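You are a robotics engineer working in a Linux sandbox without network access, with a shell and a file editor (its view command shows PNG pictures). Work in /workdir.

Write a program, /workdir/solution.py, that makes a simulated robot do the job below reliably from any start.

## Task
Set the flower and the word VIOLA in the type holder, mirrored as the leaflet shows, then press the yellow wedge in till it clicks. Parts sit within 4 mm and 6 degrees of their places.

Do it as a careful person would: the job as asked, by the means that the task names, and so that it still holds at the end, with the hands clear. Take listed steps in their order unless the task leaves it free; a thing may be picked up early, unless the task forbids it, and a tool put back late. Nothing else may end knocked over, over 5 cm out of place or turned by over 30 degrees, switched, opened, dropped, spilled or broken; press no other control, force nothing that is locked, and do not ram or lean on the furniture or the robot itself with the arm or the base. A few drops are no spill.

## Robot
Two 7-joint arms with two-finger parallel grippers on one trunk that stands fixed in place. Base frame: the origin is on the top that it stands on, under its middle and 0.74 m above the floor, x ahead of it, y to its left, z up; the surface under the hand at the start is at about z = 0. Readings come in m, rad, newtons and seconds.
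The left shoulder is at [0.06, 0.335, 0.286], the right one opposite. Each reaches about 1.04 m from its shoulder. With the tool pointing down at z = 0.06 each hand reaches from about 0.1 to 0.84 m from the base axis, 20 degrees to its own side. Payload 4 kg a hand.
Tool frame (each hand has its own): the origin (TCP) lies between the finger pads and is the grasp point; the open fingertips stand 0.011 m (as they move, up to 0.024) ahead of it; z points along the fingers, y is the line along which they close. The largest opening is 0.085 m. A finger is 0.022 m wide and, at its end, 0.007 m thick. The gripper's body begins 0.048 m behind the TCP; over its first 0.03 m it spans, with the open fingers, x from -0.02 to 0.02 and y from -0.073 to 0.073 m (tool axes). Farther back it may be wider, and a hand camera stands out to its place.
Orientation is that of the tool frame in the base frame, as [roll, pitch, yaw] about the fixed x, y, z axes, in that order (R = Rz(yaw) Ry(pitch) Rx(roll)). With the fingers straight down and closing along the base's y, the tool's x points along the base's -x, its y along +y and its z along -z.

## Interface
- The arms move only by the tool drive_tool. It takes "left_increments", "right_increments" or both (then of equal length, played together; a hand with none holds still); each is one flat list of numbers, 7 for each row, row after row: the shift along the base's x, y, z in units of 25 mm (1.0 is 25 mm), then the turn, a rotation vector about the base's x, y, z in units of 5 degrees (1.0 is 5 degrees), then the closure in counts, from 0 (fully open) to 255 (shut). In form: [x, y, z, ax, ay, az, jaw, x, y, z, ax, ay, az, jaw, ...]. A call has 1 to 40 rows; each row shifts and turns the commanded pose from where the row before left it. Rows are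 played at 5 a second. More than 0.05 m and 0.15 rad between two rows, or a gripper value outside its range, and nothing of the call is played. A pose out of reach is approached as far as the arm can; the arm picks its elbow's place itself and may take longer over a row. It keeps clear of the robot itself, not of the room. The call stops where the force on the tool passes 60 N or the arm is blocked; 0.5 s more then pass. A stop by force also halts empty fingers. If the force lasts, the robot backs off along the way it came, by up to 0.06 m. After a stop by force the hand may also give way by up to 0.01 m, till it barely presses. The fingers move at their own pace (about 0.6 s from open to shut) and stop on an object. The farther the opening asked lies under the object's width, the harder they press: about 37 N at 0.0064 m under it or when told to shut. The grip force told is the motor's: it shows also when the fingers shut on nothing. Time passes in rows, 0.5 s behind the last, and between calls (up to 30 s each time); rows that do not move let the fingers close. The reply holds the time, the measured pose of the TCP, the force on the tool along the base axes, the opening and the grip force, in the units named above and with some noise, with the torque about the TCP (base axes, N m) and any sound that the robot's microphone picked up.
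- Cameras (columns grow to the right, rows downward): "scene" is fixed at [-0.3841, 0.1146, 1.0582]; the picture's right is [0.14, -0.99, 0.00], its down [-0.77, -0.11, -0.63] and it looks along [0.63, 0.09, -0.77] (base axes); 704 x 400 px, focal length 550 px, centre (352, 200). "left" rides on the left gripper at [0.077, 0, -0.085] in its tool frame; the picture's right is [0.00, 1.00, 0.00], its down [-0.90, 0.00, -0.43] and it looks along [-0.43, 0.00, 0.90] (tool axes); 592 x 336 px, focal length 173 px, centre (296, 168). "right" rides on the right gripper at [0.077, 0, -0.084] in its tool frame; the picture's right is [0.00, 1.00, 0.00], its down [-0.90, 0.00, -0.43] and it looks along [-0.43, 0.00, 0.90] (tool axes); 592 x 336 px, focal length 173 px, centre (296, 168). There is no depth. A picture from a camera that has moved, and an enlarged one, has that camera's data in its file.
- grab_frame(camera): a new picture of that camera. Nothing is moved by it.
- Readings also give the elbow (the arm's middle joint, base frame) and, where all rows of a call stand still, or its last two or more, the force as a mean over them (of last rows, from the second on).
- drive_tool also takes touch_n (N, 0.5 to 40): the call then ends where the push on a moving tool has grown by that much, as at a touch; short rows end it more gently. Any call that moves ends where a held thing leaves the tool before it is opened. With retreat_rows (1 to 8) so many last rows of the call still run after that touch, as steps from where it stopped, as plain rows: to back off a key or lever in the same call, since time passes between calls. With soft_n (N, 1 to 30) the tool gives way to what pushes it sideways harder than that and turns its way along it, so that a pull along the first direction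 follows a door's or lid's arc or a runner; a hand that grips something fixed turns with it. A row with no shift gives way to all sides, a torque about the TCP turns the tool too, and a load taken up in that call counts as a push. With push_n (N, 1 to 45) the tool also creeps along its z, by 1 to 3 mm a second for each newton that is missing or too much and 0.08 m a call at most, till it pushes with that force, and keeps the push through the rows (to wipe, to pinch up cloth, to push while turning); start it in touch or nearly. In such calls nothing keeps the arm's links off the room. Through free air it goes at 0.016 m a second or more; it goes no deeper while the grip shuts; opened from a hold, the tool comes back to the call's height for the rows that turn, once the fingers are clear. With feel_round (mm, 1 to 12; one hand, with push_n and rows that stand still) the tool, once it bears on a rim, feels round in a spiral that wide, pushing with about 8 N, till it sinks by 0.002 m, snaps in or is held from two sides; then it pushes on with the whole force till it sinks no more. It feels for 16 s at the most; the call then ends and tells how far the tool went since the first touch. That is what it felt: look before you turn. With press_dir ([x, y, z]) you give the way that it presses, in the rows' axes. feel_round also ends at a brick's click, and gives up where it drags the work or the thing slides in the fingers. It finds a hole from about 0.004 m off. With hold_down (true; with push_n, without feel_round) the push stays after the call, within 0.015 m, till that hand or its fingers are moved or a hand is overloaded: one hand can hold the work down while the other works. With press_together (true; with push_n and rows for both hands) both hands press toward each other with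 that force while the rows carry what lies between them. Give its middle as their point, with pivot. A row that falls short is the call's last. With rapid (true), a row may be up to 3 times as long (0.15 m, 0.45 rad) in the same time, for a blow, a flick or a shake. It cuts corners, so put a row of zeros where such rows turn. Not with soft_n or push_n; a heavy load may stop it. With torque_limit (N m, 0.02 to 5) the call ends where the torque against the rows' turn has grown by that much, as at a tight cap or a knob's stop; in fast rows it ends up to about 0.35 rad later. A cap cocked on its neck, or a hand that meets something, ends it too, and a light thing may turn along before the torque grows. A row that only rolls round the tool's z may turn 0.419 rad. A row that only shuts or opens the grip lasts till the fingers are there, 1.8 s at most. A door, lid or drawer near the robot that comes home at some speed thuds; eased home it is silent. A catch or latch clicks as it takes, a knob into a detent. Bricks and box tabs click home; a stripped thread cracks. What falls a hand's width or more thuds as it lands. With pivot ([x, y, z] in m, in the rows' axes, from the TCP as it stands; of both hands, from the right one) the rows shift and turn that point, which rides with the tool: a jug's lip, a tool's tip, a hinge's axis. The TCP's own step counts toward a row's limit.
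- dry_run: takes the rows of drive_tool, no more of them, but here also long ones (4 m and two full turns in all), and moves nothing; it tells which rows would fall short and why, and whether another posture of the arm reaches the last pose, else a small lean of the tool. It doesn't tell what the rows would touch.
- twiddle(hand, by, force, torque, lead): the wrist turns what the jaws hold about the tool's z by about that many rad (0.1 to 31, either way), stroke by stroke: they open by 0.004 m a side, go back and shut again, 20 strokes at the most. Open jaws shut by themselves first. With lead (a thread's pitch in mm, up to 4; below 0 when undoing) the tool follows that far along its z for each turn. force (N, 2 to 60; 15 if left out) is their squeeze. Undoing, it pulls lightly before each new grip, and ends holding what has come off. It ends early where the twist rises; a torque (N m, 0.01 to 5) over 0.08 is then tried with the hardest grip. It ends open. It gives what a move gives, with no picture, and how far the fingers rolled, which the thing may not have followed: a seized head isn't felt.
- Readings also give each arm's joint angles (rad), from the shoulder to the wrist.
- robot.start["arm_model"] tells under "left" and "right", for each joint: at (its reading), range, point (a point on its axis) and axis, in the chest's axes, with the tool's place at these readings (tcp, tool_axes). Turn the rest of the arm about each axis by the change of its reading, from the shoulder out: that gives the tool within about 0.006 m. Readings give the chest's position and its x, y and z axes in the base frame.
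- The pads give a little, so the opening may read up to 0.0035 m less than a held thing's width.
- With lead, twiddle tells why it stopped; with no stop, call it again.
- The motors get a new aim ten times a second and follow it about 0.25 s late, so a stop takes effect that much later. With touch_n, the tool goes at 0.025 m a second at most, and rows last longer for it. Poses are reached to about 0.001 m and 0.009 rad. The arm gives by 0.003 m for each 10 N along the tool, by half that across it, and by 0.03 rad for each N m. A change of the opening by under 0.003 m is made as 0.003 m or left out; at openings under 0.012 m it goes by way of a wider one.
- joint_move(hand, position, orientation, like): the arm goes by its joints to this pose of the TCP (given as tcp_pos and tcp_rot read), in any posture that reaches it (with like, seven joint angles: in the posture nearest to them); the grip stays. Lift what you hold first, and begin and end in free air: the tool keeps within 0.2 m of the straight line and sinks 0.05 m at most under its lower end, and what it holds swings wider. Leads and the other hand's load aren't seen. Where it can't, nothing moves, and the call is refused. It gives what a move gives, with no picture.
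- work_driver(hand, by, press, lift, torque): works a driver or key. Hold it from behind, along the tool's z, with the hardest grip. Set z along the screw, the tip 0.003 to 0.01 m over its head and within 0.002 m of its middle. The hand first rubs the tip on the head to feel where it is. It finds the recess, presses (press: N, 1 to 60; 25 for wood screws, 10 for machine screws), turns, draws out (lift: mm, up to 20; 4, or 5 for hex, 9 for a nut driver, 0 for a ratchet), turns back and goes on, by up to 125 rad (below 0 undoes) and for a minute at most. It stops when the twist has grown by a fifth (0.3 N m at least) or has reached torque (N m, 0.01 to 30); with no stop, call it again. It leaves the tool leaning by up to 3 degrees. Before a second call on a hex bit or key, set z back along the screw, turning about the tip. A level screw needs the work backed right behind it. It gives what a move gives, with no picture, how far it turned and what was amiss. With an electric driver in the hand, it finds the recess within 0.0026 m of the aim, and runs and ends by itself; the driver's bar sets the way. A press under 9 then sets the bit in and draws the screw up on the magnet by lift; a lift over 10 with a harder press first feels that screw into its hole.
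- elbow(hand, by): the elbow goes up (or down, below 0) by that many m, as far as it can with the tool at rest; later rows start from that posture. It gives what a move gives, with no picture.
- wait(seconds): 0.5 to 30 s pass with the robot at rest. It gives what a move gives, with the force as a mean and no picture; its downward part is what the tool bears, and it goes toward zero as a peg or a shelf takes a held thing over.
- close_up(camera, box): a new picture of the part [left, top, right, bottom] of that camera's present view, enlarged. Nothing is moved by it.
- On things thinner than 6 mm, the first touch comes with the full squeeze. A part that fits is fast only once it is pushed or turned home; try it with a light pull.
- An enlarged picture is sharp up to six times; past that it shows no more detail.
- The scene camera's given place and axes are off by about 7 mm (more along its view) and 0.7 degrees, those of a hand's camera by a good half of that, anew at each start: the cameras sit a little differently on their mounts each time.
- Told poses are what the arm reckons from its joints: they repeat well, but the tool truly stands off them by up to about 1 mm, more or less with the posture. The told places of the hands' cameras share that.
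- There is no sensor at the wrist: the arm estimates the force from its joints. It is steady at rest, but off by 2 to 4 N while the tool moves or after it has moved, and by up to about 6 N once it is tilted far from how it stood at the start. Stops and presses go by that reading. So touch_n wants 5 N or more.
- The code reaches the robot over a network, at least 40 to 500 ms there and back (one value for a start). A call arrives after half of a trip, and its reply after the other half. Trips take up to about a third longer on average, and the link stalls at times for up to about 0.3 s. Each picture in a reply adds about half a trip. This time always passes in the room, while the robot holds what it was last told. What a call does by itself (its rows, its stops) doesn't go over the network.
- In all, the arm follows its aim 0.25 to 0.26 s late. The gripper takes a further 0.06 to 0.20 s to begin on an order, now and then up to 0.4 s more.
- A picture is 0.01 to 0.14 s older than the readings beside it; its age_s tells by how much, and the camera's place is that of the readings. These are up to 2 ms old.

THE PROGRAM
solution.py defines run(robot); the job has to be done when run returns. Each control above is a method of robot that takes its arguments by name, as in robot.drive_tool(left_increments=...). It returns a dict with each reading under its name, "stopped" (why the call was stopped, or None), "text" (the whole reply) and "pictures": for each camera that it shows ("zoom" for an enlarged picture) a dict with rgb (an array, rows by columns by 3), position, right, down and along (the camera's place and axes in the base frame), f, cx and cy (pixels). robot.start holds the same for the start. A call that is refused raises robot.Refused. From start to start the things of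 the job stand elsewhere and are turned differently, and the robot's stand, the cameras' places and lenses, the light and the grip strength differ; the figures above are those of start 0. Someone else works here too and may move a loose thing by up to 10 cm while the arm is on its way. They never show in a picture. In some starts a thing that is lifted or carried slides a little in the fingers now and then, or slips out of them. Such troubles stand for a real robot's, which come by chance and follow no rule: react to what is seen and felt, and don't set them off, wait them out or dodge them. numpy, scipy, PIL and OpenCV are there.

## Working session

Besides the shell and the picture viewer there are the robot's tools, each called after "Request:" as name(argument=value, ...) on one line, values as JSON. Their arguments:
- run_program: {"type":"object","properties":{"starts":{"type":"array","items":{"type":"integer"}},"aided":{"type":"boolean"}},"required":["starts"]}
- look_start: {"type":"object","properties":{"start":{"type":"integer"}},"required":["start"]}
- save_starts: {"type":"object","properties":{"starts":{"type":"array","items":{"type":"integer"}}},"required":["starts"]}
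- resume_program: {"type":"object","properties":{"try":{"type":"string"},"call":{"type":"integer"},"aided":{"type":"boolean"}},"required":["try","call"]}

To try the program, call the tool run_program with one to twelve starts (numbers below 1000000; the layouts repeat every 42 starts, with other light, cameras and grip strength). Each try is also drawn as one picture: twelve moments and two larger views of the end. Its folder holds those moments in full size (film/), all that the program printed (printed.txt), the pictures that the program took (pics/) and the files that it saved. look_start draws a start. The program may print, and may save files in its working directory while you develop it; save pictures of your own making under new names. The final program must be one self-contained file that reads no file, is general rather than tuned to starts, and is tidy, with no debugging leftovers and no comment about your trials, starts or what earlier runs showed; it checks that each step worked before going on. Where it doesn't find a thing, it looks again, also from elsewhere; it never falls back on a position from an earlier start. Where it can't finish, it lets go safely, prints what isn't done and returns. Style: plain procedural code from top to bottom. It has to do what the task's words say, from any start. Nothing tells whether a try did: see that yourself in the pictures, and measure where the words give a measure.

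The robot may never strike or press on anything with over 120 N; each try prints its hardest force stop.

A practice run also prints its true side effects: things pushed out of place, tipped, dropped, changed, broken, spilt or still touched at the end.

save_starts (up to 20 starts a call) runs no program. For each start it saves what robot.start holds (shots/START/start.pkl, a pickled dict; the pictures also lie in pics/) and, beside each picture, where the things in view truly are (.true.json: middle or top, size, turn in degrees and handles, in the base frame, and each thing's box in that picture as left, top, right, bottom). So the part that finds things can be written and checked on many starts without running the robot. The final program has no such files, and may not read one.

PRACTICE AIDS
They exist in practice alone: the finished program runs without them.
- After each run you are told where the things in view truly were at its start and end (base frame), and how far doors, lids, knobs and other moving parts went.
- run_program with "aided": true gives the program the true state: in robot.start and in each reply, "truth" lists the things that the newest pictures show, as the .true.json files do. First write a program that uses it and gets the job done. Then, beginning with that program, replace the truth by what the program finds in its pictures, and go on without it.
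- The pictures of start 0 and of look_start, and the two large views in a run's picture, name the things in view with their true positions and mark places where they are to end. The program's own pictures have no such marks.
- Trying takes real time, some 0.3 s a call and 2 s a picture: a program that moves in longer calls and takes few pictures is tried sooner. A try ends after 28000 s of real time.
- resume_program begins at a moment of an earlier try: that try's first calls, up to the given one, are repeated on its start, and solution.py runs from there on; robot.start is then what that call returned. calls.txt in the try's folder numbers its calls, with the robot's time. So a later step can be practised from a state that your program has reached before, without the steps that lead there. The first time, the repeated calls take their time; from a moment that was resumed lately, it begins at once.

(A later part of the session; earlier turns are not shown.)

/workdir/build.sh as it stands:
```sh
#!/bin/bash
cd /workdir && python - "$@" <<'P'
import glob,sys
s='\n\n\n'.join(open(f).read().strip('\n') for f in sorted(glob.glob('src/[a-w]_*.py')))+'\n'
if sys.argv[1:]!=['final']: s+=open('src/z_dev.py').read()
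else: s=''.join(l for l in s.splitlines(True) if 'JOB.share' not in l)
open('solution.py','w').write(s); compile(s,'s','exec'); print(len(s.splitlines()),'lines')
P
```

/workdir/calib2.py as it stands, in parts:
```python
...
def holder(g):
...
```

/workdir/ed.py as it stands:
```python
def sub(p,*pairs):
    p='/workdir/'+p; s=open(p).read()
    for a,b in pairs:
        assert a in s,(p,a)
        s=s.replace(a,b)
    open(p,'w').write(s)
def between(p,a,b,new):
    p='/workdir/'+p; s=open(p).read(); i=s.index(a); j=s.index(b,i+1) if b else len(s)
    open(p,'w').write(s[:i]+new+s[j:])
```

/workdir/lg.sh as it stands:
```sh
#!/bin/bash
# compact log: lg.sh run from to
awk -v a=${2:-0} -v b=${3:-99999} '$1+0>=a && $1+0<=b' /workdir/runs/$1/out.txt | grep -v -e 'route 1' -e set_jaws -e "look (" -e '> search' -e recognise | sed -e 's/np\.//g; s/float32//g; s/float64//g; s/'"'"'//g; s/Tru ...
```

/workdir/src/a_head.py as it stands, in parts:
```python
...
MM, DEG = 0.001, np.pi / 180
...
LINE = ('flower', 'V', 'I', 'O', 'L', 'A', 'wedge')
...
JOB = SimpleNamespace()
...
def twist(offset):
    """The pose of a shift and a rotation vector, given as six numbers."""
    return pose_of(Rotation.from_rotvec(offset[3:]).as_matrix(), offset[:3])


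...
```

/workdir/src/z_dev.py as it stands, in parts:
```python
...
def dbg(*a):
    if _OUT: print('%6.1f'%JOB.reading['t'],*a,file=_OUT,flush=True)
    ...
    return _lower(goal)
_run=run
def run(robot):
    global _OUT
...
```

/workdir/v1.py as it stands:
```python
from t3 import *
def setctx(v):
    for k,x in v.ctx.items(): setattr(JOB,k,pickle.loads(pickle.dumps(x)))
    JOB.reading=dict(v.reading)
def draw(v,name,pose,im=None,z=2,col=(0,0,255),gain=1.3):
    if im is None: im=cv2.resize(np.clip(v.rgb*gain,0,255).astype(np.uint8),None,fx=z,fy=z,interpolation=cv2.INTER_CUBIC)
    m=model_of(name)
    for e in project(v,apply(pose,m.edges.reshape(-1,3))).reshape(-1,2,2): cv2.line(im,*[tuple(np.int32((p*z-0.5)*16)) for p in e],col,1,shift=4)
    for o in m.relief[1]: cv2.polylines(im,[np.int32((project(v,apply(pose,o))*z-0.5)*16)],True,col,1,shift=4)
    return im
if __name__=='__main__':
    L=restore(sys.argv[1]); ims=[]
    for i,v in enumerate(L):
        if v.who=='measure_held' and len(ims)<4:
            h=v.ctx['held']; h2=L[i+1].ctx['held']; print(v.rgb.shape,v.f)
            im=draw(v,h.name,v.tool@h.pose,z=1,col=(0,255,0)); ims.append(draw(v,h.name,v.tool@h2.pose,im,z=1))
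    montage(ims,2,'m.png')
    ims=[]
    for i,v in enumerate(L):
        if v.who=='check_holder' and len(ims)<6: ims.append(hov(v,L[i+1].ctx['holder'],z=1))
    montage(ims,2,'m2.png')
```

Request:
run_program(starts=[34,74,75,76,77,78,79,80,81,82,83,92], aided=true)

```text
start 34: the program ran to its end; ended at 297 s after 206 calls; force stops 0; side effects: none; picture: runs/028_start34/film.png
truly, at the start (base frame, m): type holder middle [0.295, 0.242, 0.014], turned -135.0 degrees; flower block middle [0.272, 0.435, 0.013], turned -177.0 degrees; letter v block middle [0.221, 0.298, 0.013], turned -166.0 degrees; letter i block middle [0.398, 0.227, 0.013], turned 179.0 degrees; letter o block middle [0.508, 0.375, 0.013], turned -136.0 degrees; letter l block middle [0.394, 0.168, 0.013], turned -116.0 degrees; letter a block middle [0.246, 0.352, 0.013], turned 164.0 degrees; yellow wedge middle [0.483, 0.202, 0.008], turned -160.0 degrees; leaflet middle [0.594, 0.039, 0.133], turned -144.0 degrees; letter t block middle [0.437, 0.398, 0.013], turned -131.0 degrees; letter f block middle [0.14, 0.1, 0.013], turned -141.0 degrees
truly, at the end (base frame, m): type holder middle [0.295, 0.242, 0.014], turned -135.0 degrees; flower block middle [0.256, 0.202, 0.029], turned -135.0 degrees; letter v block middle [0.271, 0.217, 0.029], turned -135.0 degrees; letter i block middle [0.282, 0.229, 0.029], turned -135.0 degrees; letter o block middle [0.295, 0.241, 0.029], turned -135.0 degrees; letter l block middle [0.309, 0.255, 0.029], turned -135.0 degrees; letter a block middle [0.323, 0.269, 0.029], turned -135.0 degrees; yellow wedge middle [0.337, 0.284, 0.031], turned 45.0 degrees
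The line is set and the wedge has clicked.

start 74: the program ran to its end; ended at 433 s after 300 calls; force stops 0; side effects: none; picture: runs/028_start74/film.png
truly, at the start (base frame, m): type holder middle [0.284, 0.237, 0.014], turned -126.0 degrees; flower block middle [0.551, 0.39, 0.013], turned -110.0 degrees; letter v block middle [0.421, 0.185, 0.013], turned 144.0 degrees; letter i block middle [0.357, 0.106, 0.013], turned -165.0 degrees; letter o block middle [0.223, 0.099, 0.013], turned 127.0 degrees; letter l block middle [0.092, 0.162, 0.013], turned -130.0 degrees; letter a block middle [0.363, 0.169, 0.013], turned 135.0 degrees; yellow wedge middle [0.502, 0.333, 0.008], turned 91.0 degrees; letter t block middle [0.437, 0.398, 0.013], turned -131.0 degrees; leaflet middle [0.57, 0.03, 0.133], turned -122.0 degrees; letter f block middle [0.14, 0.1, 0.013], turned -141.0 degrees
truly, at the end (base frame, m): type holder middle [0.284, 0.237, 0.014], turned -126.0 degrees; flower block middle [0.251, 0.192, 0.029], turned -126.0 degrees; letter v block middle [0.263, 0.209, 0.029], turned -126.0 degrees; letter i block middle [0.273, 0.223, 0.029], turned -126.0 degrees; letter o block middle [0.283, 0.237, 0.029], turned 54.0 degrees; letter l block middle [0.295, 0.253, 0.029], turned -126.0 degrees; letter a block middle [0.306, 0.269, 0.029], turned -126.0 degrees; yellow wedge middle [0.319, 0.285, 0.031], turned 53.0 degrees
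The flower slipped out of the fingers and is sought again.
The wedge slipped out of the fingers and is sought again.
The wedge slipped out of the fingers and is sought again.
The line is set and the wedge has clicked.

start 75: the program ran to its end; ended at 311 s after 211 calls; force stops 0; side effects: none; picture: runs/028_start75/film.png
truly, at the start (base frame, m): type holder middle [0.305, 0.363, 0.014], turned -37.0 degrees; flower block middle [0.256, 0.133, 0.013], turned -81.0 degrees; letter v block middle [0.423, 0.269, 0.013], turned -126.0 degrees; letter i block middle [0.255, 0.291, 0.013], turned 2.0 degrees; letter o block middle [0.412, 0.191, 0.013], turned -126.0 degrees; letter l block middle [0.134, 0.229, 0.013], turned 19.0 degrees; letter a block middle [0.345, 0.17, 0.013], turned -40.0 degrees; yellow wedge middle [0.494, 0.331, 0.008], turned -142.0 degrees; letter t block middle [0.437, 0.398, 0.013], turned -131.0 degrees; leaflet middle [0.638, 0.054, 0.133], turned -137.0 degrees; letter f block middle [0.14, 0.1, 0.013], turned -141.0 degrees
truly, at the end (base frame, m): type holder middle [0.306, 0.363, 0.014], turned -37.0 degrees; flower block middle [0.35, 0.328, 0.029], turned -37.0 degrees; letter v block middle [0.333, 0.341, 0.029], turned -37.0 degrees; letter i block middle [0.32, 0.351, 0.029], turned -37.0 degrees; letter o block middle [0.306, 0.362, 0.029], turned -37.0 degrees; letter l block middle [0.29, 0.374, 0.029], turned -37.0 degrees; letter a block middle [0.275, 0.385, 0.029], turned -37.0 degrees; yellow wedge middle [0.258, 0.398, 0.031], turned -36.0 degrees
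The line is set and the wedge has clicked.

start 76: the program ran to its end; ended at 320 s after 207 calls; force stops 0; side effects: none; picture: runs/028_start76/film.png
truly, at the start (base frame, m): type holder middle [0.295, 0.242, 0.014], turned -135.0 degrees; flower block middle [0.272, 0.435, 0.013], turned -177.0 degrees; letter v block middle [0.221, 0.298, 0.013], turned -166.0 degrees; letter i block middle [0.398, 0.227, 0.013], turned 179.0 degrees; letter o block middle [0.508, 0.375, 0.013], turned -136.0 degrees; letter l block middle [0.394, 0.168, 0.013], turned -116.0 degrees; letter a block middle [0.246, 0.352, 0.013], turned 164.0 degrees; yellow wedge middle [0.483, 0.202, 0.008], turned -160.0 degrees; leaflet middle [0.594, 0.039, 0.133], turned -144.0 degrees; letter t block middle [0.437, 0.398, 0.013], turned -131.0 degrees; letter f block middle [0.14, 0.1, 0.013], turned -141.0 degrees
truly, at the end (base frame, m): type holder middle [0.295, 0.242, 0.014], turned -135.0 degrees; flower block middle [0.256, 0.202, 0.029], turned -135.0 degrees; letter v block middle [0.271, 0.217, 0.029], turned -135.0 degrees; letter i block middle [0.282, 0.229, 0.029], turned -135.0 degrees; letter o block middle [0.295, 0.241, 0.029], turned -135.0 degrees; letter l block middle [0.309, 0.256, 0.029], turned -135.0 degrees; letter a block middle [0.323, 0.27, 0.029], turned -136.0 degrees; yellow wedge middle [0.337, 0.284, 0.031], turned 46.0 degrees
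The line is set and the wedge has clicked.

start 77: the program ran to its end; ended at 389 s after 250 calls; force stops 0; side effects: none; picture: runs/028_start77/film.png
truly, at the start (base frame, m): type holder middle [0.238, -0.12, 0.014], turned -90.0 degrees; flower block middle [0.353, -0.03, 0.013], turned 60.0 degrees; letter v block middle [0.308, 0.182, 0.013], turned -69.0 degrees; letter i block middle [0.268, -0.269, 0.013], turned 115.0 degrees; letter o block middle [0.08, -0.105, 0.013], turned 13.0 degrees; letter l block middle [0.148, -0.158, 0.013], turned -12.0 degrees; letter a block middle [0.164, -0.248, 0.013], turned -108.0 degrees; yellow wedge middle [0.37, -0.19, 0.008], turned 83.0 degrees; leaflet middle [0.597, -0.049, 0.133], turned -88.0 degrees; letter f block middle [0.228, -0.33, 0.013], turned -96.0 degrees
truly, at the end (base frame, m): type holder middle [0.238, -0.12, 0.014], turned -90.0 degrees; flower block middle [0.238, -0.176, 0.029], turned -90.0 degrees; letter v block middle [0.238, -0.155, 0.029], turned -90.0 degrees; letter i block middle [0.238, -0.138, 0.029], turned 90.0 degrees; letter o block middle [0.238, -0.121, 0.029], turned 90.0 degrees; letter l block middle [0.238, -0.101, 0.029], turned -90.0 degrees; letter a block middle [0.238, -0.082, 0.029], turned -90.0 degrees; yellow wedge middle [0.238, -0.061, 0.031], turned 89.0 degrees
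The line is set and the wedge has clicked.

start 78: the program ran to its end; ended at 372 s after 236 calls; force stops 0; side effects: none; picture: runs/028_start78/film.png
truly, at the start (base frame, m): type holder middle [0.346, -0.053, 0.014], turned -165.0 degrees; flower block middle [0.207, 0.083, 0.013], turned 23.0 degrees; letter v block middle [0.097, 0.117, 0.013], turned 174.0 degrees; letter i block middle [0.251, 0.079, 0.013], turned -3.0 degrees; letter o block middle [0.181, -0.077, 0.013], turned 82.0 degrees; letter l block middle [0.357, -0.171, 0.013], turned -70.0 degrees; letter a block middle [0.163, -0.149, 0.013], turned -92.0 degrees; yellow wedge middle [0.398, 0.146, 0.008], turned -176.0 degrees; leaflet middle [0.629, -0.005, 0.133], turned -89.0 degrees; letter f block middle [0.228, -0.23, 0.013], turned -96.0 degrees; letter t block middle [0.228, 0.19, 0.013], turned -86.0 degrees
truly, at the end (base frame, m): type holder middle [0.346, -0.053, 0.014], turned -165.0 degrees; flower block middle [0.291, -0.068, 0.029], turned -165.0 degrees; letter v block middle [0.312, -0.062, 0.029], turned -165.0 degrees; letter i block middle [0.328, -0.058, 0.029], turned 15.0 degrees; letter o block middle [0.345, -0.053, 0.029], turned 15.0 degrees; letter l block middle [0.364, -0.048, 0.029], turned -165.0 degrees; letter a block middle [0.383, -0.044, 0.029], turned -165.0 degrees; yellow wedge middle [0.403, -0.038, 0.031], turned 15.0 degrees
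The A slipped out of the fingers and is sought again.
The line is set and the wedge has clicked.

start 79: the program ran to its end; ended at 333 s after 221 calls; force stops 0; side effects: none; picture: runs/028_start79/film.png
truly, at the start (base frame, m): type holder middle [0.183, -0.04, 0.014], turned -155.0 degrees; flower block middle [0.338, -0.074, 0.013], turned 120.0 degrees; letter v block middle [0.149, 0.1, 0.013], turned -83.0 degrees; letter i block middle [0.234, -0.139, 0.013], turned -95.0 degrees; letter o block middle [0.261, 0.145, 0.013], turned -41.0 degrees; letter l block middle [0.21, -0.268, 0.013], turned -86.0 degrees; letter a block middle [0.292, -0.227, 0.013], turned 62.0 degrees; yellow wedge middle [0.319, 0.11, 0.008], turned 165.0 degrees; leaflet middle [0.584, 0.016, 0.133], turned -96.0 degrees; letter f block middle [0.228, -0.23, 0.013], turned -96.0 degrees; letter t block middle [0.228, 0.19, 0.013], turned -86.0 degrees
truly, at the end (base frame, m): type holder middle [0.183, -0.04, 0.014], turned -155.0 degrees; flower block middle [0.132, -0.064, 0.029], turned -155.0 degrees; letter v block middle [0.152, -0.055, 0.029], turned -155.0 degrees; letter i block middle [0.166, -0.047, 0.029], turned -155.0 degrees; letter o block middle [0.183, -0.04, 0.029], turned 25.0 degrees; letter l block middle [0.201, -0.032, 0.029], turned -155.0 degrees; letter a block middle [0.219, -0.024, 0.029], turned -155.0 degrees; yellow wedge middle [0.237, -0.015, 0.031], turned -155.0 degrees
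The line is set and the wedge has clicked.

start 80: the program ran to its end; ended at 398 s after 236 calls; force stops 0; side effects: none; picture: runs/028_start80/film.png
truly, at the start (base frame, m): type holder middle [0.244, 0.022, 0.014], turned -88.0 degrees; flower block middle [0.28, 0.197, 0.013], turned -44.0 degrees; letter v block middle [0.068, 0.14, 0.013], turned 106.0 degrees; letter i block middle [0.4, 0.015, 0.013], turned 127.0 degrees; letter o block middle [0.378, 0.13, 0.013], turned 175.0 degrees; letter l block middle [0.182, -0.128, 0.013], turned -160.0 degrees; letter a block middle [0.286, -0.146, 0.013], turned 116.0 degrees; yellow wedge middle [0.124, 0.005, 0.008], turned 15.0 degrees; leaflet middle [0.561, -0.008, 0.133], turned -82.0 degrees; letter f block middle [0.228, -0.23, 0.013], turned -96.0 degrees; letter t block middle [0.228, 0.19, 0.013], turned -86.0 degrees
truly, at the end (base frame, m): type holder middle [0.244, 0.022, 0.014], turned -88.0 degrees; flower block middle [0.246, -0.034, 0.029], turned -88.0 degrees; letter v block middle [0.245, -0.013, 0.029], turned -88.0 degrees; letter i block middle [0.245, 0.004, 0.029], turned 92.0 degrees; letter o block middle [0.244, 0.021, 0.029], turned -88.0 degrees; letter l block middle [0.243, 0.042, 0.029], turned -88.0 degrees; letter a block middle [0.243, 0.061, 0.029], turned -88.0 degrees; yellow wedge middle [0.242, 0.081, 0.031], turned 93.0 degrees
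The line is set and the wedge has clicked.

start 81: the program ran to its end; ended at 328 s after 211 calls; force stops 0; side effects: none; picture: runs/028_start81/film.png
truly, at the start (base frame, m): type holder middle [0.209, 0.082, 0.014], turned -59.0 degrees; flower block middle [0.353, 0.145, 0.013], turned 153.0 degrees; letter v block middle [0.375, 0.207, 0.013], turned -45.0 degrees; letter i block middle [0.052, 0.211, 0.013], turned -112.0 degrees; letter o block middle [0.282, 0.234, 0.013], turned 176.0 degrees; letter l block middle [0.258, -0.215, 0.013], turned -174.0 degrees; letter a block middle [0.394, 0.007, 0.013], turned 127.0 degrees; yellow wedge middle [0.375, 0.082, 0.008], turned -40.0 degrees; letter f block middle [0.228, -0.13, 0.013], turned -96.0 degrees; leaflet middle [0.603, 0.205, 0.133], turned -84.0 degrees; letter t block middle [0.228, 0.29, 0.013], turned -86.0 degrees
truly, at the end (base frame, m): type holder middle [0.209, 0.082, 0.014], turned -59.0 degrees; flower block middle [0.238, 0.033, 0.029], turned -59.0 degrees; letter v block middle [0.226, 0.052, 0.029], turned -59.0 degrees; letter i block middle [0.218, 0.066, 0.029], turned 121.0 degrees; letter o block middle [0.209, 0.081, 0.029], turned 121.0 degrees; letter l block middle [0.199, 0.099, 0.029], turned -59.0 degrees; letter a block middle [0.188, 0.115, 0.029], turned -59.0 degrees; yellow wedge middle [0.178, 0.133, 0.031], turned 121.0 degrees
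The line is set and the wedge has clicked.

start 82: the program ran to its end; ended at 334 s after 217 calls; force stops 0; side effects: none; picture: runs/028_start82/film.png
truly, at the start (base frame, m): type holder middle [0.238, -0.12, 0.014], turned -90.0 degrees; flower block middle [0.368, -0.135, 0.013], turned 30.0 degrees; letter v block middle [0.334, -0.068, 0.013], turned -100.0 degrees; letter i block middle [0.407, -0.379, 0.013], turned 119.0 degrees; letter o block middle [0.299, 0.152, 0.013], turned -66.0 degrees; letter l block middle [0.408, 0.021, 0.013], turned -17.0 degrees; letter a block middle [0.167, -0.142, 0.013], turned -111.0 degrees; yellow wedge middle [0.333, -0.206, 0.008], turned -136.0 degrees; leaflet middle [0.56, -0.122, 0.133], turned -86.0 degrees; letter t block middle [0.228, 0.09, 0.013], turned -86.0 degrees; letter f block middle [0.228, -0.33, 0.013], turned -96.0 degrees
truly, at the end (base frame, m): type holder middle [0.238, -0.12, 0.014], turned -90.0 degrees; flower block middle [0.238, -0.176, 0.029], turned -90.0 degrees; letter v block middle [0.238, -0.155, 0.029], turned -90.0 degrees; letter i block middle [0.238, -0.138, 0.029], turned 90.0 degrees; letter o block middle [0.238, -0.121, 0.029], turned -89.0 degrees; letter l block middle [0.238, -0.101, 0.029], turned -89.0 degrees; letter a block middle [0.238, -0.081, 0.029], turned -90.0 degrees; yellow wedge middle [0.238, -0.061, 0.031], turned -90.0 degrees
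The V slipped out of the fingers and is sought again.
The line is set and the wedge has clicked.

start 83: the program ran to its end; ended at 309 s after 208 calls; force stops 0; side effects: none; picture: runs/028_start83/film.png
truly, at the start (base frame, m): type holder middle [0.419, -0.028, 0.014], turned 177.0 degrees; flower block middle [0.183, -0.105, 0.013], turned -76.0 degrees; letter v block middle [0.311, 0.217, 0.013], turned 141.0 degrees; letter i block middle [0.263, -0.125, 0.013], turned -56.0 degrees; letter o block middle [0.189, -0.164, 0.013], turned 97.0 degrees; letter l block middle [0.19, 0.005, 0.013], turned 54.0 degrees; letter a block middle [0.269, -0.025, 0.013], turned 118.0 degrees; yellow wedge middle [0.297, 0.086, 0.008], turned -158.0 degrees; leaflet middle [0.651, -0.02, 0.133], turned -91.0 degrees; letter t block middle [0.228, 0.19, 0.013], turned -86.0 degrees; letter f block middle [0.228, -0.23, 0.013], turned -96.0 degrees
truly, at the end (base frame, m): type holder middle [0.419, -0.028, 0.014], turned 177.0 degrees; flower block middle [0.362, -0.025, 0.029], turned 177.0 degrees; letter v block middle [0.384, -0.027, 0.029], turned 177.0 degrees; letter i block middle [0.4, -0.028, 0.029], turned -3.0 degrees; letter o block middle [0.418, -0.029, 0.029], turned 177.0 degrees; letter l block middle [0.438, -0.03, 0.029], turned 177.0 degrees; letter a block middle [0.457, -0.031, 0.029], turned 177.0 degrees; yellow wedge middle [0.478, -0.032, 0.031], turned -3.0 degrees
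The line is set and the wedge has clicked.

start 92: the program ran to its end; ended at 379 s after 219 calls; force stops 0; side effects: none; picture: runs/028_start92/film.png
truly, at the start (base frame, m): type holder middle [0.275, -0.108, 0.014], turned 137.0 degrees; flower block middle [0.243, 0.113, 0.013], turned -128.0 degrees; letter v block middle [0.042, -0.075, 0.013], turned 117.0 degrees; letter i block middle [0.199, -0.243, 0.013], turned -72.0 degrees; letter o block middle [0.256, 0.176, 0.013], turned 24.0 degrees; letter l block middle [0.245, -0.296, 0.013], turned 70.0 degrees; letter a block middle [0.224, 0.051, 0.013], turned 118.0 degrees; yellow wedge middle [0.142, 0.071, 0.008], turned 122.0 degrees; leaflet middle [0.539, -0.152, 0.133], turned -94.0 degrees; letter t block middle [0.178, 0.14, 0.013], turned -86.0 degrees; letter f block middle [0.178, -0.28, 0.013], turned -96.0 degrees
truly, at the end (base frame, m): type holder middle [0.275, -0.108, 0.014], turned 137.0 degrees; flower block middle [0.234, -0.069, 0.029], turned 137.0 degrees; letter v block middle [0.25, -0.084, 0.029], turned 138.0 degrees; letter i block middle [0.262, -0.096, 0.029], turned -42.0 degrees; letter o block middle [0.275, -0.107, 0.029], turned -42.0 degrees; letter l block middle [0.29, -0.121, 0.029], turned 138.0 degrees; letter a block middle [0.304, -0.134, 0.029], turned 138.0 degrees; yellow wedge middle [0.319, -0.148, 0.031], turned -42.0 degrees
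The line is set and the wedge has clicked.
```

```bash
cd /workdir; python sm.py 028 | sed -E 's/>inspect( ok\([^)]*\)){7}/>inspect7/; s/>inspect( ok\([^)]*\))*/>insp/g' | cut -c1-1100
```

```text
028_start34  fl-20:0.5/0.0 Vr0:-0.2/-0.0 Ir0:1.1/-0.32 Ol0:-0.3/0.32
  155:L[r 0] slid(-0.0,-2.5,-0) h1.0 ok(0.0) Ar0:0.2/-0.32
  216:w[l -40>50] h3.2 257:[l 10] h0.9 ok(0.0) >press_wedge {['heard: snap']} >insp7 >let_go END t297.1 cpu24
028_start74 
  23:f[l 20] SLIP notravel noseat 52:[rx 0 BLIND45] >put_aside h1.0 >review >insp 92:[r 0] h-0.7 ok(0.0) Vr0:-0.2/-0.0
  152:I[r 0] slid(0.5,-1.0,6) h-0.6 ok(-0.0) Or0:-0.8/0.33 Lr0:-0.4/-0.0 Ar0:-0.3/0.32
  257:w[l -40>50] SLIP notravel nodown 282:[l -40>50] SLIP notravel nodown 303:[l 20>20] h1.8 338:[r 50>-40] REFUSED REFUSED REFUSED DQ h-0.9 386:[l 0] h1.8 ok(0.0) >press_wedge {['heard: snap']} >insp7 >let_go END t433.4 cpu41
028_start75 
  25:f[l -10] slid(0.0,-3.0,0) h-0.4 ok(0.0) Vl10:-0.4/0.0 Il20:-0.5/-0.31 Ol20:-0.2/-0.0
  154:L[r 30] slid(0.0,-3.5,0) h-0.4 ok(-0.6) Al-10:-0.7/0.0
  231:w[l -40>50] h2.1 264:[l 20] h1.1 ok(0.0) >press_wedge {['heard: snap']} >insp7 >let_go END t310.6 cpu19
028_start76  fl-20:0.2/-0.0 Vr0:-1.0/0.0 Ir0:-0.2/0.33 Ol0:-0.3/-0.0 Lr0:-0.6/-0.33 Ar0:-1.7/-0.65
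  230:w[l -40>50] h1.7 270:[l -10] h0.4 ok(0.0) >press_wedge {['heard: snap']} >insp7 >let_go END t319.5 cpu23
028_start77 
  24:f[l 0] notake 56:[l 10] notake 58:[l 0] h-0.9 ok(-0.0) Vl0:0.9/-0.0 Il0:1.3/-0.98 Ol0:-0.2/0.0 Ll0:-0.2/0.0 Al-10:0.0/-0.0
  230:w[r -40>50] h23.7 nodown >put_aside slid(4.0,0.0,0) h3.7 295:[r -40>50] notake 295:[r -40>50] h2.2 335:[l 0] h0.9 ok(0.0) >press_wedge {['heard: snap']} >insp7 >let_go END t388.8 cpu46
028_start78  fr0:-0.9/0.0 Vr0:0.1/-1.97 Ir0:-0.7/-0.65 Ol0:0.0/0.0 Lr0:0.6/-0.33
  218:A[l 0] SLIP notake 235:[l 0] h-0.6 ok(-0.0)
  265:w[l 0>0] h-0.3 290:[l 50>-40] h-0.9 332:[l 0] h0.9 ok(0.0) >press_wedge {['heard: snap']} >insp7 >let_go END t371.5 cpu37
028_start79  fl0:-0.1/0.0 Vr0:-1.1/-0.0 Il0:-0.1/-0.32 Or0:0.5/0.0
  180:L[l 0] DQ h0.1 ok(-0.32) Al0:-0.8/-0.0
  253:w[l -40>50] h2.5 291:[l 0] h0.5 ok(0.0) >press_wedge {['heard: snap']} >insp7 >let_go END t332.8 cpu33
028_start80  fr0:0.1/-0.0 Vr0:-0.7/-1.66 Ir0:-0.4/-0.66 Ol0:-0.3/-0.33 Ll0:-0.2/0.0 Al0:-0.4/0.33
  256:w[r -20>-20] h-0.1 293:[l -40>50] REFUSED REFUSED REFUSED REFUSED REFUSED h3.2 342:[r 0] h0.8 ok(0.0) >press_wedge {['heard: snap']} >insp7 >let_go END t397.9 cpu36
028_start81  fl0:-0.4/-0.0 Vl0:0.2/-0.0
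  103:I[r -10] slid(-0.0,0.0,6) h0.7 ok(-0.37) Or0:-0.2/-0.65 Ll-10:-0.5/0.68 Ar0:-0.9/-0.66
  251:w[r -40>50] slid(-2.5,0.5,9) h0.7 286:[r 0] h0.2 ok(0.0) >press_wedge {['heard: snap']} >insp7 >let_go END t328.4 cpu27
028_start82  fl0:-0.8/0.0
  76:V[l 0] SLIP notake 87:[l 0] h-0.2 ok(-0.33) Ir0:-0.2/-0.33 Ol0:0.1/0.0 Ll10:-0.3/0.0 Al0:-1.5/0.33
  245:w[r -40>50] h2.4 286:[r 0] h0.7 ok(0.0) >press_wedge {['heard: snap']} >insp7 >let_go END t333.4 cpu24
028_start83  fl0:-0.8/-0.0 Vr0:0.2/-0.33 Il0:-0.1/0.0 Ol0:0.3/0.33 Ll0:-0.0/-0.33 Al0:0.7/0.0
  226:w[l -40>50] h2.1 261:[r 0] h0.6 ok(0.0) >press_wedge {['heard: snap']} >insp7 >let_go END t309.2 cpu28
028_start92 
  29:f[r 0] notake 52:[r 0] notake 57:[r 0] h-0.1 ok(0.0) NOPLAN Vl0:1.0/-0.33 Il0:-0.9/-0.33 Or0:-0.2/-0.33
  208:L[l 0] slid(2.5,-0.0,0) h-0.6 ok(-0.33) Al0:-1.1/0.32
  281:w[l 50>-40] h-0.9 333:[l 0] h0.7 ok(0.0) >press_wedge {['heard: snap']} >insp7 >let_go END t378.8 cpu40
```

```bash
cd /workdir && W=260 ./lg.sh 028_start77 228 300 | grep -v "route"; echo; W=260 ./lg.sh 028_start92 75 115| grep -v "route"; echo; grep -h -A2 -B3 DQ runs/028_start{74,79}/out.txt | cut -c1-200
```

```text
 230.2 seat True 
 230.2 seen_set (A, True, [0.88, -0.0, -0.3], TE(0.5 1.1|0.3) z14.0) 
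 230.2 next_move (wedge, right, STAGE, 28, -40, 50, (371.7 -190.0 7.8|83.2 -90.0 0.0), (350.0 -100.0 14.8|0.0 0.0 -60.0), 4.3) cpu 6.9
 247.7 travel (l, True, [0.0, -0.3, 0.0, 1.2, 0.0, 1.7, 0.0], (341.3 329.0 618.3|179.9 -31.1 0.0)) 
 252.7 travel (r, True, [-0.24, 0.54, 0.0, 2.35, -1.17, 0.77, -0.37], (370.3 -201.3 106.8|179.9 40.1 -96.8)) 
 252.7 identify [369.0, -200.0] True None [(wedge, (369.8 -190.8 7.8|83.2 -90.0 0.0), 0.99, TE(-0.2 -0.8|0.2) z8.0)]
 256.6 drive (r, z26.8, err, [-0.2, -0.2, -0.3], F, [-1.6, -2.1, -1.6], gap, 0.0377, , {touch_n: 7}) 
 260.1 take (wedge, True) 
 260.1 travel (l, True, [0.0, -0.3, 0.0, 1.2, 0.0, 1.7, 0.0], (341.5 328.7 617.8|179.9 -31.0 0.0)) 
 270.2 travel (r, True, [-0.19, 0.79, -0.3, 1.95, -0.68, 0.99, 2.57], (359.6 -116.6 106.0|-179.7 -50.1 119.8)) 
 270.2 measure_held ([0.91, (0.0 0.0 0.0|0.0 -0.0 -0.0)], TE(-0.0 -0.1|0.1) z93.0) 
 273.7 drive (r, z17.0, err, [0.1, -0.2, 32.7], F, [-1.3, -1.0, -2.0], gap, 0.0279, STOP, {touch_n: 6}) 
 273.7 lower 23.7 
 275.7 set_down False 
 275.7 > put_aside ()
 275.7 travel (l, True, [0.0, -0.3, 0.0, 1.2, 0.0, 1.7, 0.0], (341.5 328.7 617.8|179.9 -31.0 0.0)) 
 286.9 travel (r, True, [-0.12, 0.68, -0.34, 2.01, -0.61, 0.85, -0.73], (355.5 -109.3 107.3|-179.9 40.0 -60.0)) 
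 286.9 measure_held ([0.68, (4.0 -0.0 0.0|-0.0 0.0 0.0)], TE(11.9 -20.5|-23.2) z89.0) 
 291.6 drive (r, z13.8, err, [-0.1, 0.2, 12.7], F, [0.2, -1.8, -0.9], gap, 0.0279, STOP, {touch_n: 6}) 
 291.6 lower 3.7 
 294.9 set_down True 
 294.9 next_move (wedge, right, STAGE, 28, -40, 50, (350.0 -100.0 7.8|120.0 -90.0 0.0), (350.0 100.0 14.8|0.0 0.0 -90.0), 3.2) cpu 5.5
 294.9 travel (l, True, [0.0, -0.3, 0.0, 1.2, 0.0, 1.7, 0.0], (341.5 328.7 617.8|179.9 -31.0 0.0)) 
 294.9 travel (r, True, [-0.12, 0.68, -0.34, 2.01, -0.61, 0.85, -0.73], (355.3 -109.4 106.1|-179.8 39.9 -59.9)) 
 294.9 identify [344.0, -90.0] True None [(wedge, (339.2 -81.0 7.7|121.2 -90.0 0.0), 0.98, TE(1.2 -2.0|1.2) z8.0)]
 294.9 take (wedge, False) 
 294.9 next_move (wedge, right, STAGE, 28, -40, 50, (339.2 -81.0 7.7|121.2 -90.0 0.0), (350.0 -100.0 14.8|0.0 0.0 150.0), 3.4) cpu 8.6
 294.9 travel (l, True, [0.0, -0.3, 0.0, 1.2, 0.0, 1.7, 0.0], (341.5 328.7 617.8|179.9 -31.0 0.0)) 

  76.6 travel (r, True, [0.96, 0.29, 0.0, 2.18, -0.0, 0.67, -1.7], (240.0 -71.2 131.6|-179.9 0.0 -42.6)) 
  76.6 measure_held ([0.89, (0.0 0.0 0.0|0.0 0.0 0.0)], TE(0.0 -0.2|0.2) z109.0) 
  76.6 fit_holder (True, [0.84, 6.0], (275.7 -108.1 0.0|-0.0 0.0 137.4), TE(0.7 -0.1|0.4) z14.0) 
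  83.1 drive (r, z43.0, err, [0.0, -0.3, 8.9], F, [1.9, -0.3, 1.0], gap, 0.0282, STOP, {touch_n: 6}) 
  83.1 lower -0.1 
  87.0 drive (r, z52.6, err, [5.5, -4.5, 0.2], F, [2.2, -1.5, 0.5], gap, 0.0282, STOP, {touch_n: 6}) 
  91.0 seat True 
  91.0 seen_set (flower, True, [0.93, 0.0, -0.3], TE(0.5 0.2|0.4) z14.0) 
  91.0 next_move NOPLAN 
  99.7 travel (r, True, [0.0, -0.3, 0.0, 1.2, 0.0, 1.7, 0.0], (341.2 -328.8 618.1|179.9 -31.1 0.2)) 
 101.3 travel (l, True, [0.0, -0.1, 0.0, 1.35, 0.0, 1.9, 0.0], (313.4 328.5 493.5|-179.8 0.6 -0.1)) 
 101.3 fit_holder (True, [0.83, 12.0], (280.3 -108.7 0.0|0.0 0.0 137.4), TE(5.3 -0.7|0.4) z14.0) 
 101.3 fit_holder (True, [0.83, 12.0], (280.3 -108.7 0.0|0.0 0.0 137.4), TE(5.3 -0.7|0.4) z14.0) 
 101.3 identify [8.0, -756.0] False None []
 101.3 identify [113.0, -722.0] True None []
 101.3 identify [49.0, -76.0] False None [(V, (48.0 -76.8 11.7|0.0 0.0 117.9), 0.6, TE(6.0 -1.8|0.9) z13.0)]
 101.3 next_move (V, left, sets, 28, 0, 0, (48.0 -76.8 11.7|0.0 0.0 117.9), (254.9 -85.3 28.0|0.0 0.0 137.4), 1.7) 
 108.3 travel (r, True, [0.0, -0.3, 0.0, 1.2, 0.0, 1.7, 0.0], (341.4 -328.7 618.0|179.9 -31.0 0.1)) 
 114.2 travel (l, True, [1.55, 0.53, 0.0, 1.82, -0.0, 0.78, -0.47], (65.2 -106.0 115.1|-179.8 0.1 -62.2)) 
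 114.2 identify [42.0, -77.0] False None [(V, (42.4 -76.8 11.8|0.0 -0.0 118.2), 0.82, TE(0.4 -1.8|1.2) z13.0)]

 278.1 travel ('r', True, [0.0, -0.3, 0.0, 1.2, 0.0, 1.7, 0.0], '(341.2 -328.2 618.0|-180.0 -30.7 0.1)') 
 278.1 route 1 
 278.1    TEXT joint_move ['stopped (left hand): the held thing left the tool; the commanded pose is now the measured one']
 278.1    DQ [-0.08 -0.1  -0.1   0.04  0.03 -0.14  0.72]
 281.6 travel ('l', False, [0.44, 0.78, 0.3, 1.93, 0.48, 1.11, -2.62], '(463.9 360.3 102.3|-151.1 19.1 -23.8)') 
 281.6 set_down False 
--
 371.7 route 1 
 371.7 REFUSED joint_move it found no way there; nothing moved
 371.7 route 2 
 374.7    DQ [ 0.02 -0.    0.02  0.   -0.17 -0.01  0.15]
 377.5 travel ('r', True, [1.0, 0.82, -0.0, 1.56, 2.73, -0.07, 0.45], '(441.2 284.3 108.3|179.8 39.9 -120.3)') 
 377.5 look ('62r', 'measure_held') 
--
 179.8 next_move ('L', 'left', 'sets', 28, 0, 0, '(213.1 -265.3 11.8|-0.0 -0.0 -85.9)', '(198.9 -32.5 28.0|0.0 0.0 -155.3)', 1.3) 
 179.8 set_jaws ('l', np.float64(37.0), 0.0368, 0.0) 
 179.8 route 1 
 179.8    DQ [ 0.17 -0.    0.16  0.    0.01  0.   -0.01]
 188.6 travel ('r', True, [0.0, -0.3, 0.0, 1.2, 0.0, 1.7, 0.0], '(341.3 -329.0 617.8|-179.8 -30.9 0.1)') 
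 188.6 route 1 
```

```bash
cd /workdir && cat v5.py; python v5.py 028_start77 250 296 measure_held,look_again; grep -n "TEXT" runs/028_start77/out.txt | awk '$2>255 && $2<296' | cut -c1-260
```

```text
from v1 import *
L=restore(sys.argv[1]); a,b=map(float,sys.argv[2:4]); ims=[]
who=sys.argv[4].split(',') if len(sys.argv)>4 else None
for i,v in enumerate(L[:-1]):
    if a<=v.t<=b and (who is None or v.who in who):
        c=L[i+1].ctx; im=np.clip(v.rgb*1.3,0,255).astype(np.uint8)
        if v.who=='measure_held':
            im=draw(v,v.ctx['held'].name,v.tool@v.ctx['held'].pose,z=1,col=(0,255,0))
            if c['held'] is not None: im=draw(v,c['held'].name,v.tool@c['held'].pose,im,z=1)
        elif v.who in('check_holder','find_holder','inspect'): im=hov(v,c['holder'],z=1)
        else:
            for n,p in c['places'].items():
                if between(v.pose,p)[2,3]>0.04: im=draw(v,n,p,im,z=1)
        cv2.putText(im,'%s %s %.0f'%(v.name,v.who,v.t),(3,16),0,0.6,(255,255,0),2); ims.append(im)
print(len(ims)); montage(ims[:12],3,'m.png',0.75)
4
```

View /workdir/m.png

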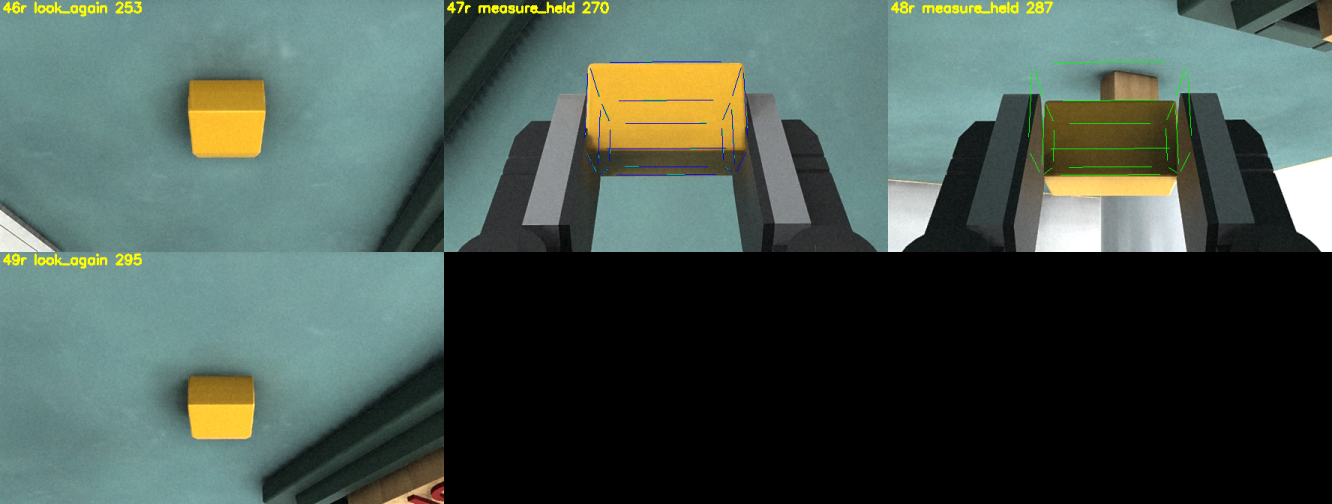

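```bash
cd /workdir && python - <<'P'
from ed import sub
sub('src/z_dev.py',
 ("_run=run\n","""_SHIFT=True
_next=next_move; _shifted=set()
def next_move(name):
    rng=np.random.default_rng(int(JOB.robot.start['pictures']['scene']['rgb'].sum())%100000+7*LINE.index(name))
    if _SHIFT and name not in _shifted and rng.random()<0.4:
        _shifted.add(name); a=rng.choice([0,np.pi,rng.uniform(0,6.3),rng.uniform(0,6.3)]); d=rng.uniform(0.015,0.08); t=rng.choice([0,rng.uniform(-0.2,0.2)])
        JOB.holder=JOB.holder@twist([d*np.cos(a),d*np.sin(a),0,0,0,t]); dbg('> SHIFTED',round(d*np.cos(a)*1000),round(d*np.sin(a)*1000),round(t/DEG))
    return _next(name)
_run=run
"""))
P
./build.sh; grep -n "FORCEDROP\|'>'" sm.py
```

```text
1559 lines
16:            o.append(f"[{a[1]}{'' if a[3]=='28' else 'x'} {a[4]}"+('' if a[2]=='sets' else ' BLIND'+a[3] if a[2]=='BLIND' else '>'+a[5])+']')
```

Request:
run_program(starts=[93,94,95,96,97,98], aided=true)

```text
start 93: the program ran to its end; ended at 423 s after 258 calls; force stops 0; side effects: none; picture: runs/029_start93/film.png
truly, at the start (base frame, m): type holder middle [0.184, -0.004, 0.014], turned -78.0 degrees; flower block middle [0.385, 0.264, 0.013], turned 57.0 degrees; letter v block middle [0.022, 0.091, 0.013], turned 117.0 degrees; letter i block middle [0.268, -0.159, 0.013], turned -36.0 degrees; letter o block middle [0.082, -0.043, 0.013], turned -65.0 degrees; letter l block middle [0.317, -0.173, 0.013], turned -84.0 degrees; letter a block middle [0.012, -0.121, 0.013], turned 179.0 degrees; yellow wedge middle [0.045, 0.177, 0.008], turned 152.0 degrees; leaflet middle [0.547, -0.023, 0.133], turned -92.0 degrees; letter t block middle [0.178, 0.24, 0.013], turned -86.0 degrees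; letter f block middle [0.178, -0.18, 0.013], turned -96.0 degrees
truly, at the end (base frame, m): type holder middle [0.184, -0.004, 0.014], turned -78.0 degrees; flower block middle [0.195, -0.059, 0.029], turned -78.0 degrees; letter v block middle [0.192, -0.038, 0.029], turned -78.0 degrees; letter i block middle [0.188, -0.022, 0.029], turned -78.0 degrees; letter o block middle [0.184, -0.005, 0.029], turned -78.0 degrees; letter l block middle [0.181, 0.015, 0.029], turned -78.0 degrees; letter a block middle [0.177, 0.034, 0.029], turned -78.0 degrees; yellow wedge middle [0.173, 0.054, 0.031], turned 102.0 degrees
The V slipped out of the fingers and is sought again.
The line is set and the wedge has clicked.

start 94: the program ran to its end; ended at 401 s after 247 calls; force stops 0; side effects: none; picture: runs/029_start94/film.png
truly, at the start (base frame, m): type holder middle [0.088, 0.138, 0.014], turned -10.0 degrees; flower block middle [0.28, 0.266, 0.013], turned -37.0 degrees; letter v block middle [0.111, 0.241, 0.013], turned 21.0 degrees; letter i block middle [0.185, -0.143, 0.013], turned 152.0 degrees; letter o block middle [0.237, -0.035, 0.013], turned -134.0 degrees; letter l block middle [0.388, 0.227, 0.013], turned 149.0 degrees; letter a block middle [0.242, 0.05, 0.013], turned -146.0 degrees; yellow wedge middle [0.239, 0.185, 0.008], turned 13.0 degrees; leaflet middle [0.574, 0.071, 0.133], turned -79.0 degrees; letter f block middle [0.228, -0.13, 0.013], turned -96.0 degrees; letter t block middle [0.228, 0.29, 0.013], turned -86.0 degrees
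truly, at the end (base frame, m): type holder middle [0.088, 0.138, 0.014], turned -10.0 degrees; flower block middle [0.143, 0.128, 0.029], turned -10.0 degrees; letter v block middle [0.122, 0.131, 0.029], turned -10.0 degrees; letter i block middle [0.106, 0.134, 0.029], turned 170.0 degrees; letter o block middle [0.089, 0.138, 0.029], turned 170.0 degrees; letter l block middle [0.069, 0.141, 0.029], turned -10.0 degrees; letter a block middle [0.05, 0.145, 0.029], turned -9.0 degrees; yellow wedge middle [0.03, 0.149, 0.031], turned -11.0 degrees
The line is set and the wedge has clicked.

start 95: the program ran to its end; ended at 515 s after 335 calls; force stops 0; side effects: none; picture: runs/029_start95/film.png
truly, at the start (base frame, m): type holder middle [0.188, 0.18, 0.014], turned -90.0 degrees; flower block middle [0.27, 0.185, 0.013], turned 126.0 degrees; letter v block middle [0.161, 0.443, 0.013], turned -169.0 degrees; letter i block middle [0.319, 0.217, 0.013], turned -116.0 degrees; letter o block middle [0.327, 0.15, 0.013], turned 158.0 degrees; letter l block middle [0.286, -0.025, 0.013], turned 77.0 degrees; letter a block middle [0.109, 0.025, 0.013], turned -159.0 degrees; yellow wedge middle [0.088, 0.147, 0.008], turned -152.0 degrees; leaflet middle [0.519, 0.062, 0.133], turned -79.0 degrees; letter f block middle [0.178, -0.03, 0.013], turned -96.0 degrees; letter t block middle [0.178, 0.39, 0.013], turned -86.0 degrees
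truly, at the end (base frame, m): type holder middle [0.188, 0.18, 0.014], turned -90.0 degrees; flower block middle [0.188, 0.124, 0.029], turned -90.0 degrees; letter v block middle [0.188, 0.145, 0.029], turned -90.0 degrees; letter i block middle [0.188, 0.162, 0.029], turned -90.0 degrees; letter o block middle [0.188, 0.179, 0.029], turned 90.0 degrees; letter l block middle [0.188, 0.199, 0.029], turned -90.0 degrees; letter a block middle [0.188, 0.218, 0.029], turned -90.0 degrees; yellow wedge middle [0.188, 0.239, 0.031], turned -90.0 degrees
The line is set and the wedge has clicked.

start 96: the program ran to its end; ended at 458 s after 305 calls; force stops 0; side effects: none; picture: runs/029_start96/film.png
truly, at the start (base frame, m): type holder middle [0.207, 0.153, 0.014], turned -94.0 degrees; flower block middle [0.131, 0.147, 0.013], turned 30.0 degrees; letter v block middle [0.211, -0.007, 0.013], turned -1.0 degrees; letter i block middle [0.037, 0.148, 0.013], turned -95.0 degrees; letter o block middle [0.271, -0.028, 0.013], turned -164.0 degrees; letter l block middle [0.064, 0.227, 0.013], turned 90.0 degrees; letter a block middle [0.118, -0.038, 0.013], turned 25.0 degrees; yellow wedge middle [0.311, 0.094, 0.008], turned -106.0 degrees; leaflet middle [0.536, 0.114, 0.133], turned -73.0 degrees; letter f block middle [0.178, -0.08, 0.013], turned -96.0 degrees; letter t block middle [0.178, 0.34, 0.013], turned -86.0 degrees
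truly, at the end (base frame, m): type holder middle [0.207, 0.153, 0.014], turned -94.0 degrees; flower block middle [0.202, 0.097, 0.029], turned -94.0 degrees; letter v block middle [0.204, 0.118, 0.029], turned -94.0 degrees; letter i block middle [0.205, 0.135, 0.029], turned -94.0 degrees; letter o block middle [0.206, 0.152, 0.029], turned -94.0 degrees; letter l block middle [0.208, 0.172, 0.029], turned -94.0 degrees; letter a block middle [0.21, 0.191, 0.029], turned -95.0 degrees; yellow wedge middle [0.211, 0.212, 0.031], turned -95.0 degrees
The wedge slipped out of the fingers and is sought again.
The line is set and the wedge has clicked.

start 97: the program ran to its end; ended at 701 s after 409 calls; force stops 0; side effects: none; picture: runs/029_start97/film.png
truly, at the start (base frame, m): type holder middle [0.188, 0.08, 0.014], turned -90.0 degrees; flower block middle [0.257, 0.054, 0.013], turned 15.0 degrees; letter v block middle [0.336, 0.23, 0.013], turned 173.0 degrees; letter i block middle [0.108, 0.014, 0.013], turned 176.0 degrees; letter o block middle [0.219, 0.246, 0.013], turned 80.0 degrees; letter l block middle [0.369, -0.05, 0.013], turned 4.0 degrees; letter a block middle [0.263, -0.106, 0.013], turned 10.0 degrees; yellow wedge middle [0.208, 0.359, 0.008], turned 0.0 degrees; leaflet middle [0.544, -0.004, 0.133], turned -104.0 degrees; letter f block middle [0.178, -0.13, 0.013], turned -96.0 degrees
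truly, at the end (base frame, m): type holder middle [0.188, 0.08, 0.014], turned -90.0 degrees; flower block middle [0.188, 0.024, 0.029], turned -90.0 degrees; letter v block middle [0.188, 0.045, 0.029], turned -90.0 degrees; letter i block middle [0.188, 0.062, 0.029], turned 90.0 degrees; letter o block middle [0.188, 0.079, 0.029], turned 90.0 degrees; letter l block middle [0.188, 0.099, 0.029], turned -90.0 degrees; letter a block middle [0.188, 0.119, 0.029], turned -90.0 degrees; yellow wedge middle [0.188, 0.139, 0.031], turned -90.0 degrees
The line is set and the wedge has clicked.

start 98: the program ran to its end; ended at 266 s after 133 calls; force stops 0; side effects: none; picture: runs/029_start98/film.png
truly, at the start (base frame, m): type holder middle [0.323, 0.131, 0.014], turned 135.0 degrees; flower block middle [0.386, 0.292, 0.013], turned 26.0 degrees; letter v block middle [0.46, 0.157, 0.013], turned -28.0 degrees; letter i block middle [0.292, 0.265, 0.013], turned -72.0 degrees; letter o block middle [0.311, 0.323, 0.013], turned 112.0 degrees; letter l block middle [0.366, 0.204, 0.013], turned -150.0 degrees; letter a block middle [0.216, 0.086, 0.013], turned 9.0 degrees; leaflet middle [0.622, 0.022, 0.133], turned -135.0 degrees; letter f block middle [0.14, 0.1, 0.013], turned -141.0 degrees; letter t block middle [0.437, 0.398, 0.013], turned -131.0 degrees
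truly, at the end (base frame, m): type holder middle [0.323, 0.131, 0.014], turned 135.0 degrees; flower block middle [0.306, 0.149, 0.029], turned 136.0 degrees; letter v block middle [0.322, 0.133, 0.029], turned 136.0 degrees; letter i block middle [0.299, 0.0, 0.013], turned -60.0 degrees; letter o block middle [0.311, 0.323, 0.013], turned 112.0 degrees; letter l block middle [0.366, 0.204, 0.013], turned -150.0 degrees; letter a block middle [0.216, 0.086, 0.013], turned 9.0 degrees; yellow wedge middle [0.159, 0.326, 0.008], turned -96.0 degrees
Not done, because the type holder is not to be seen. Still to set: I, O, L, A, wedge.
```

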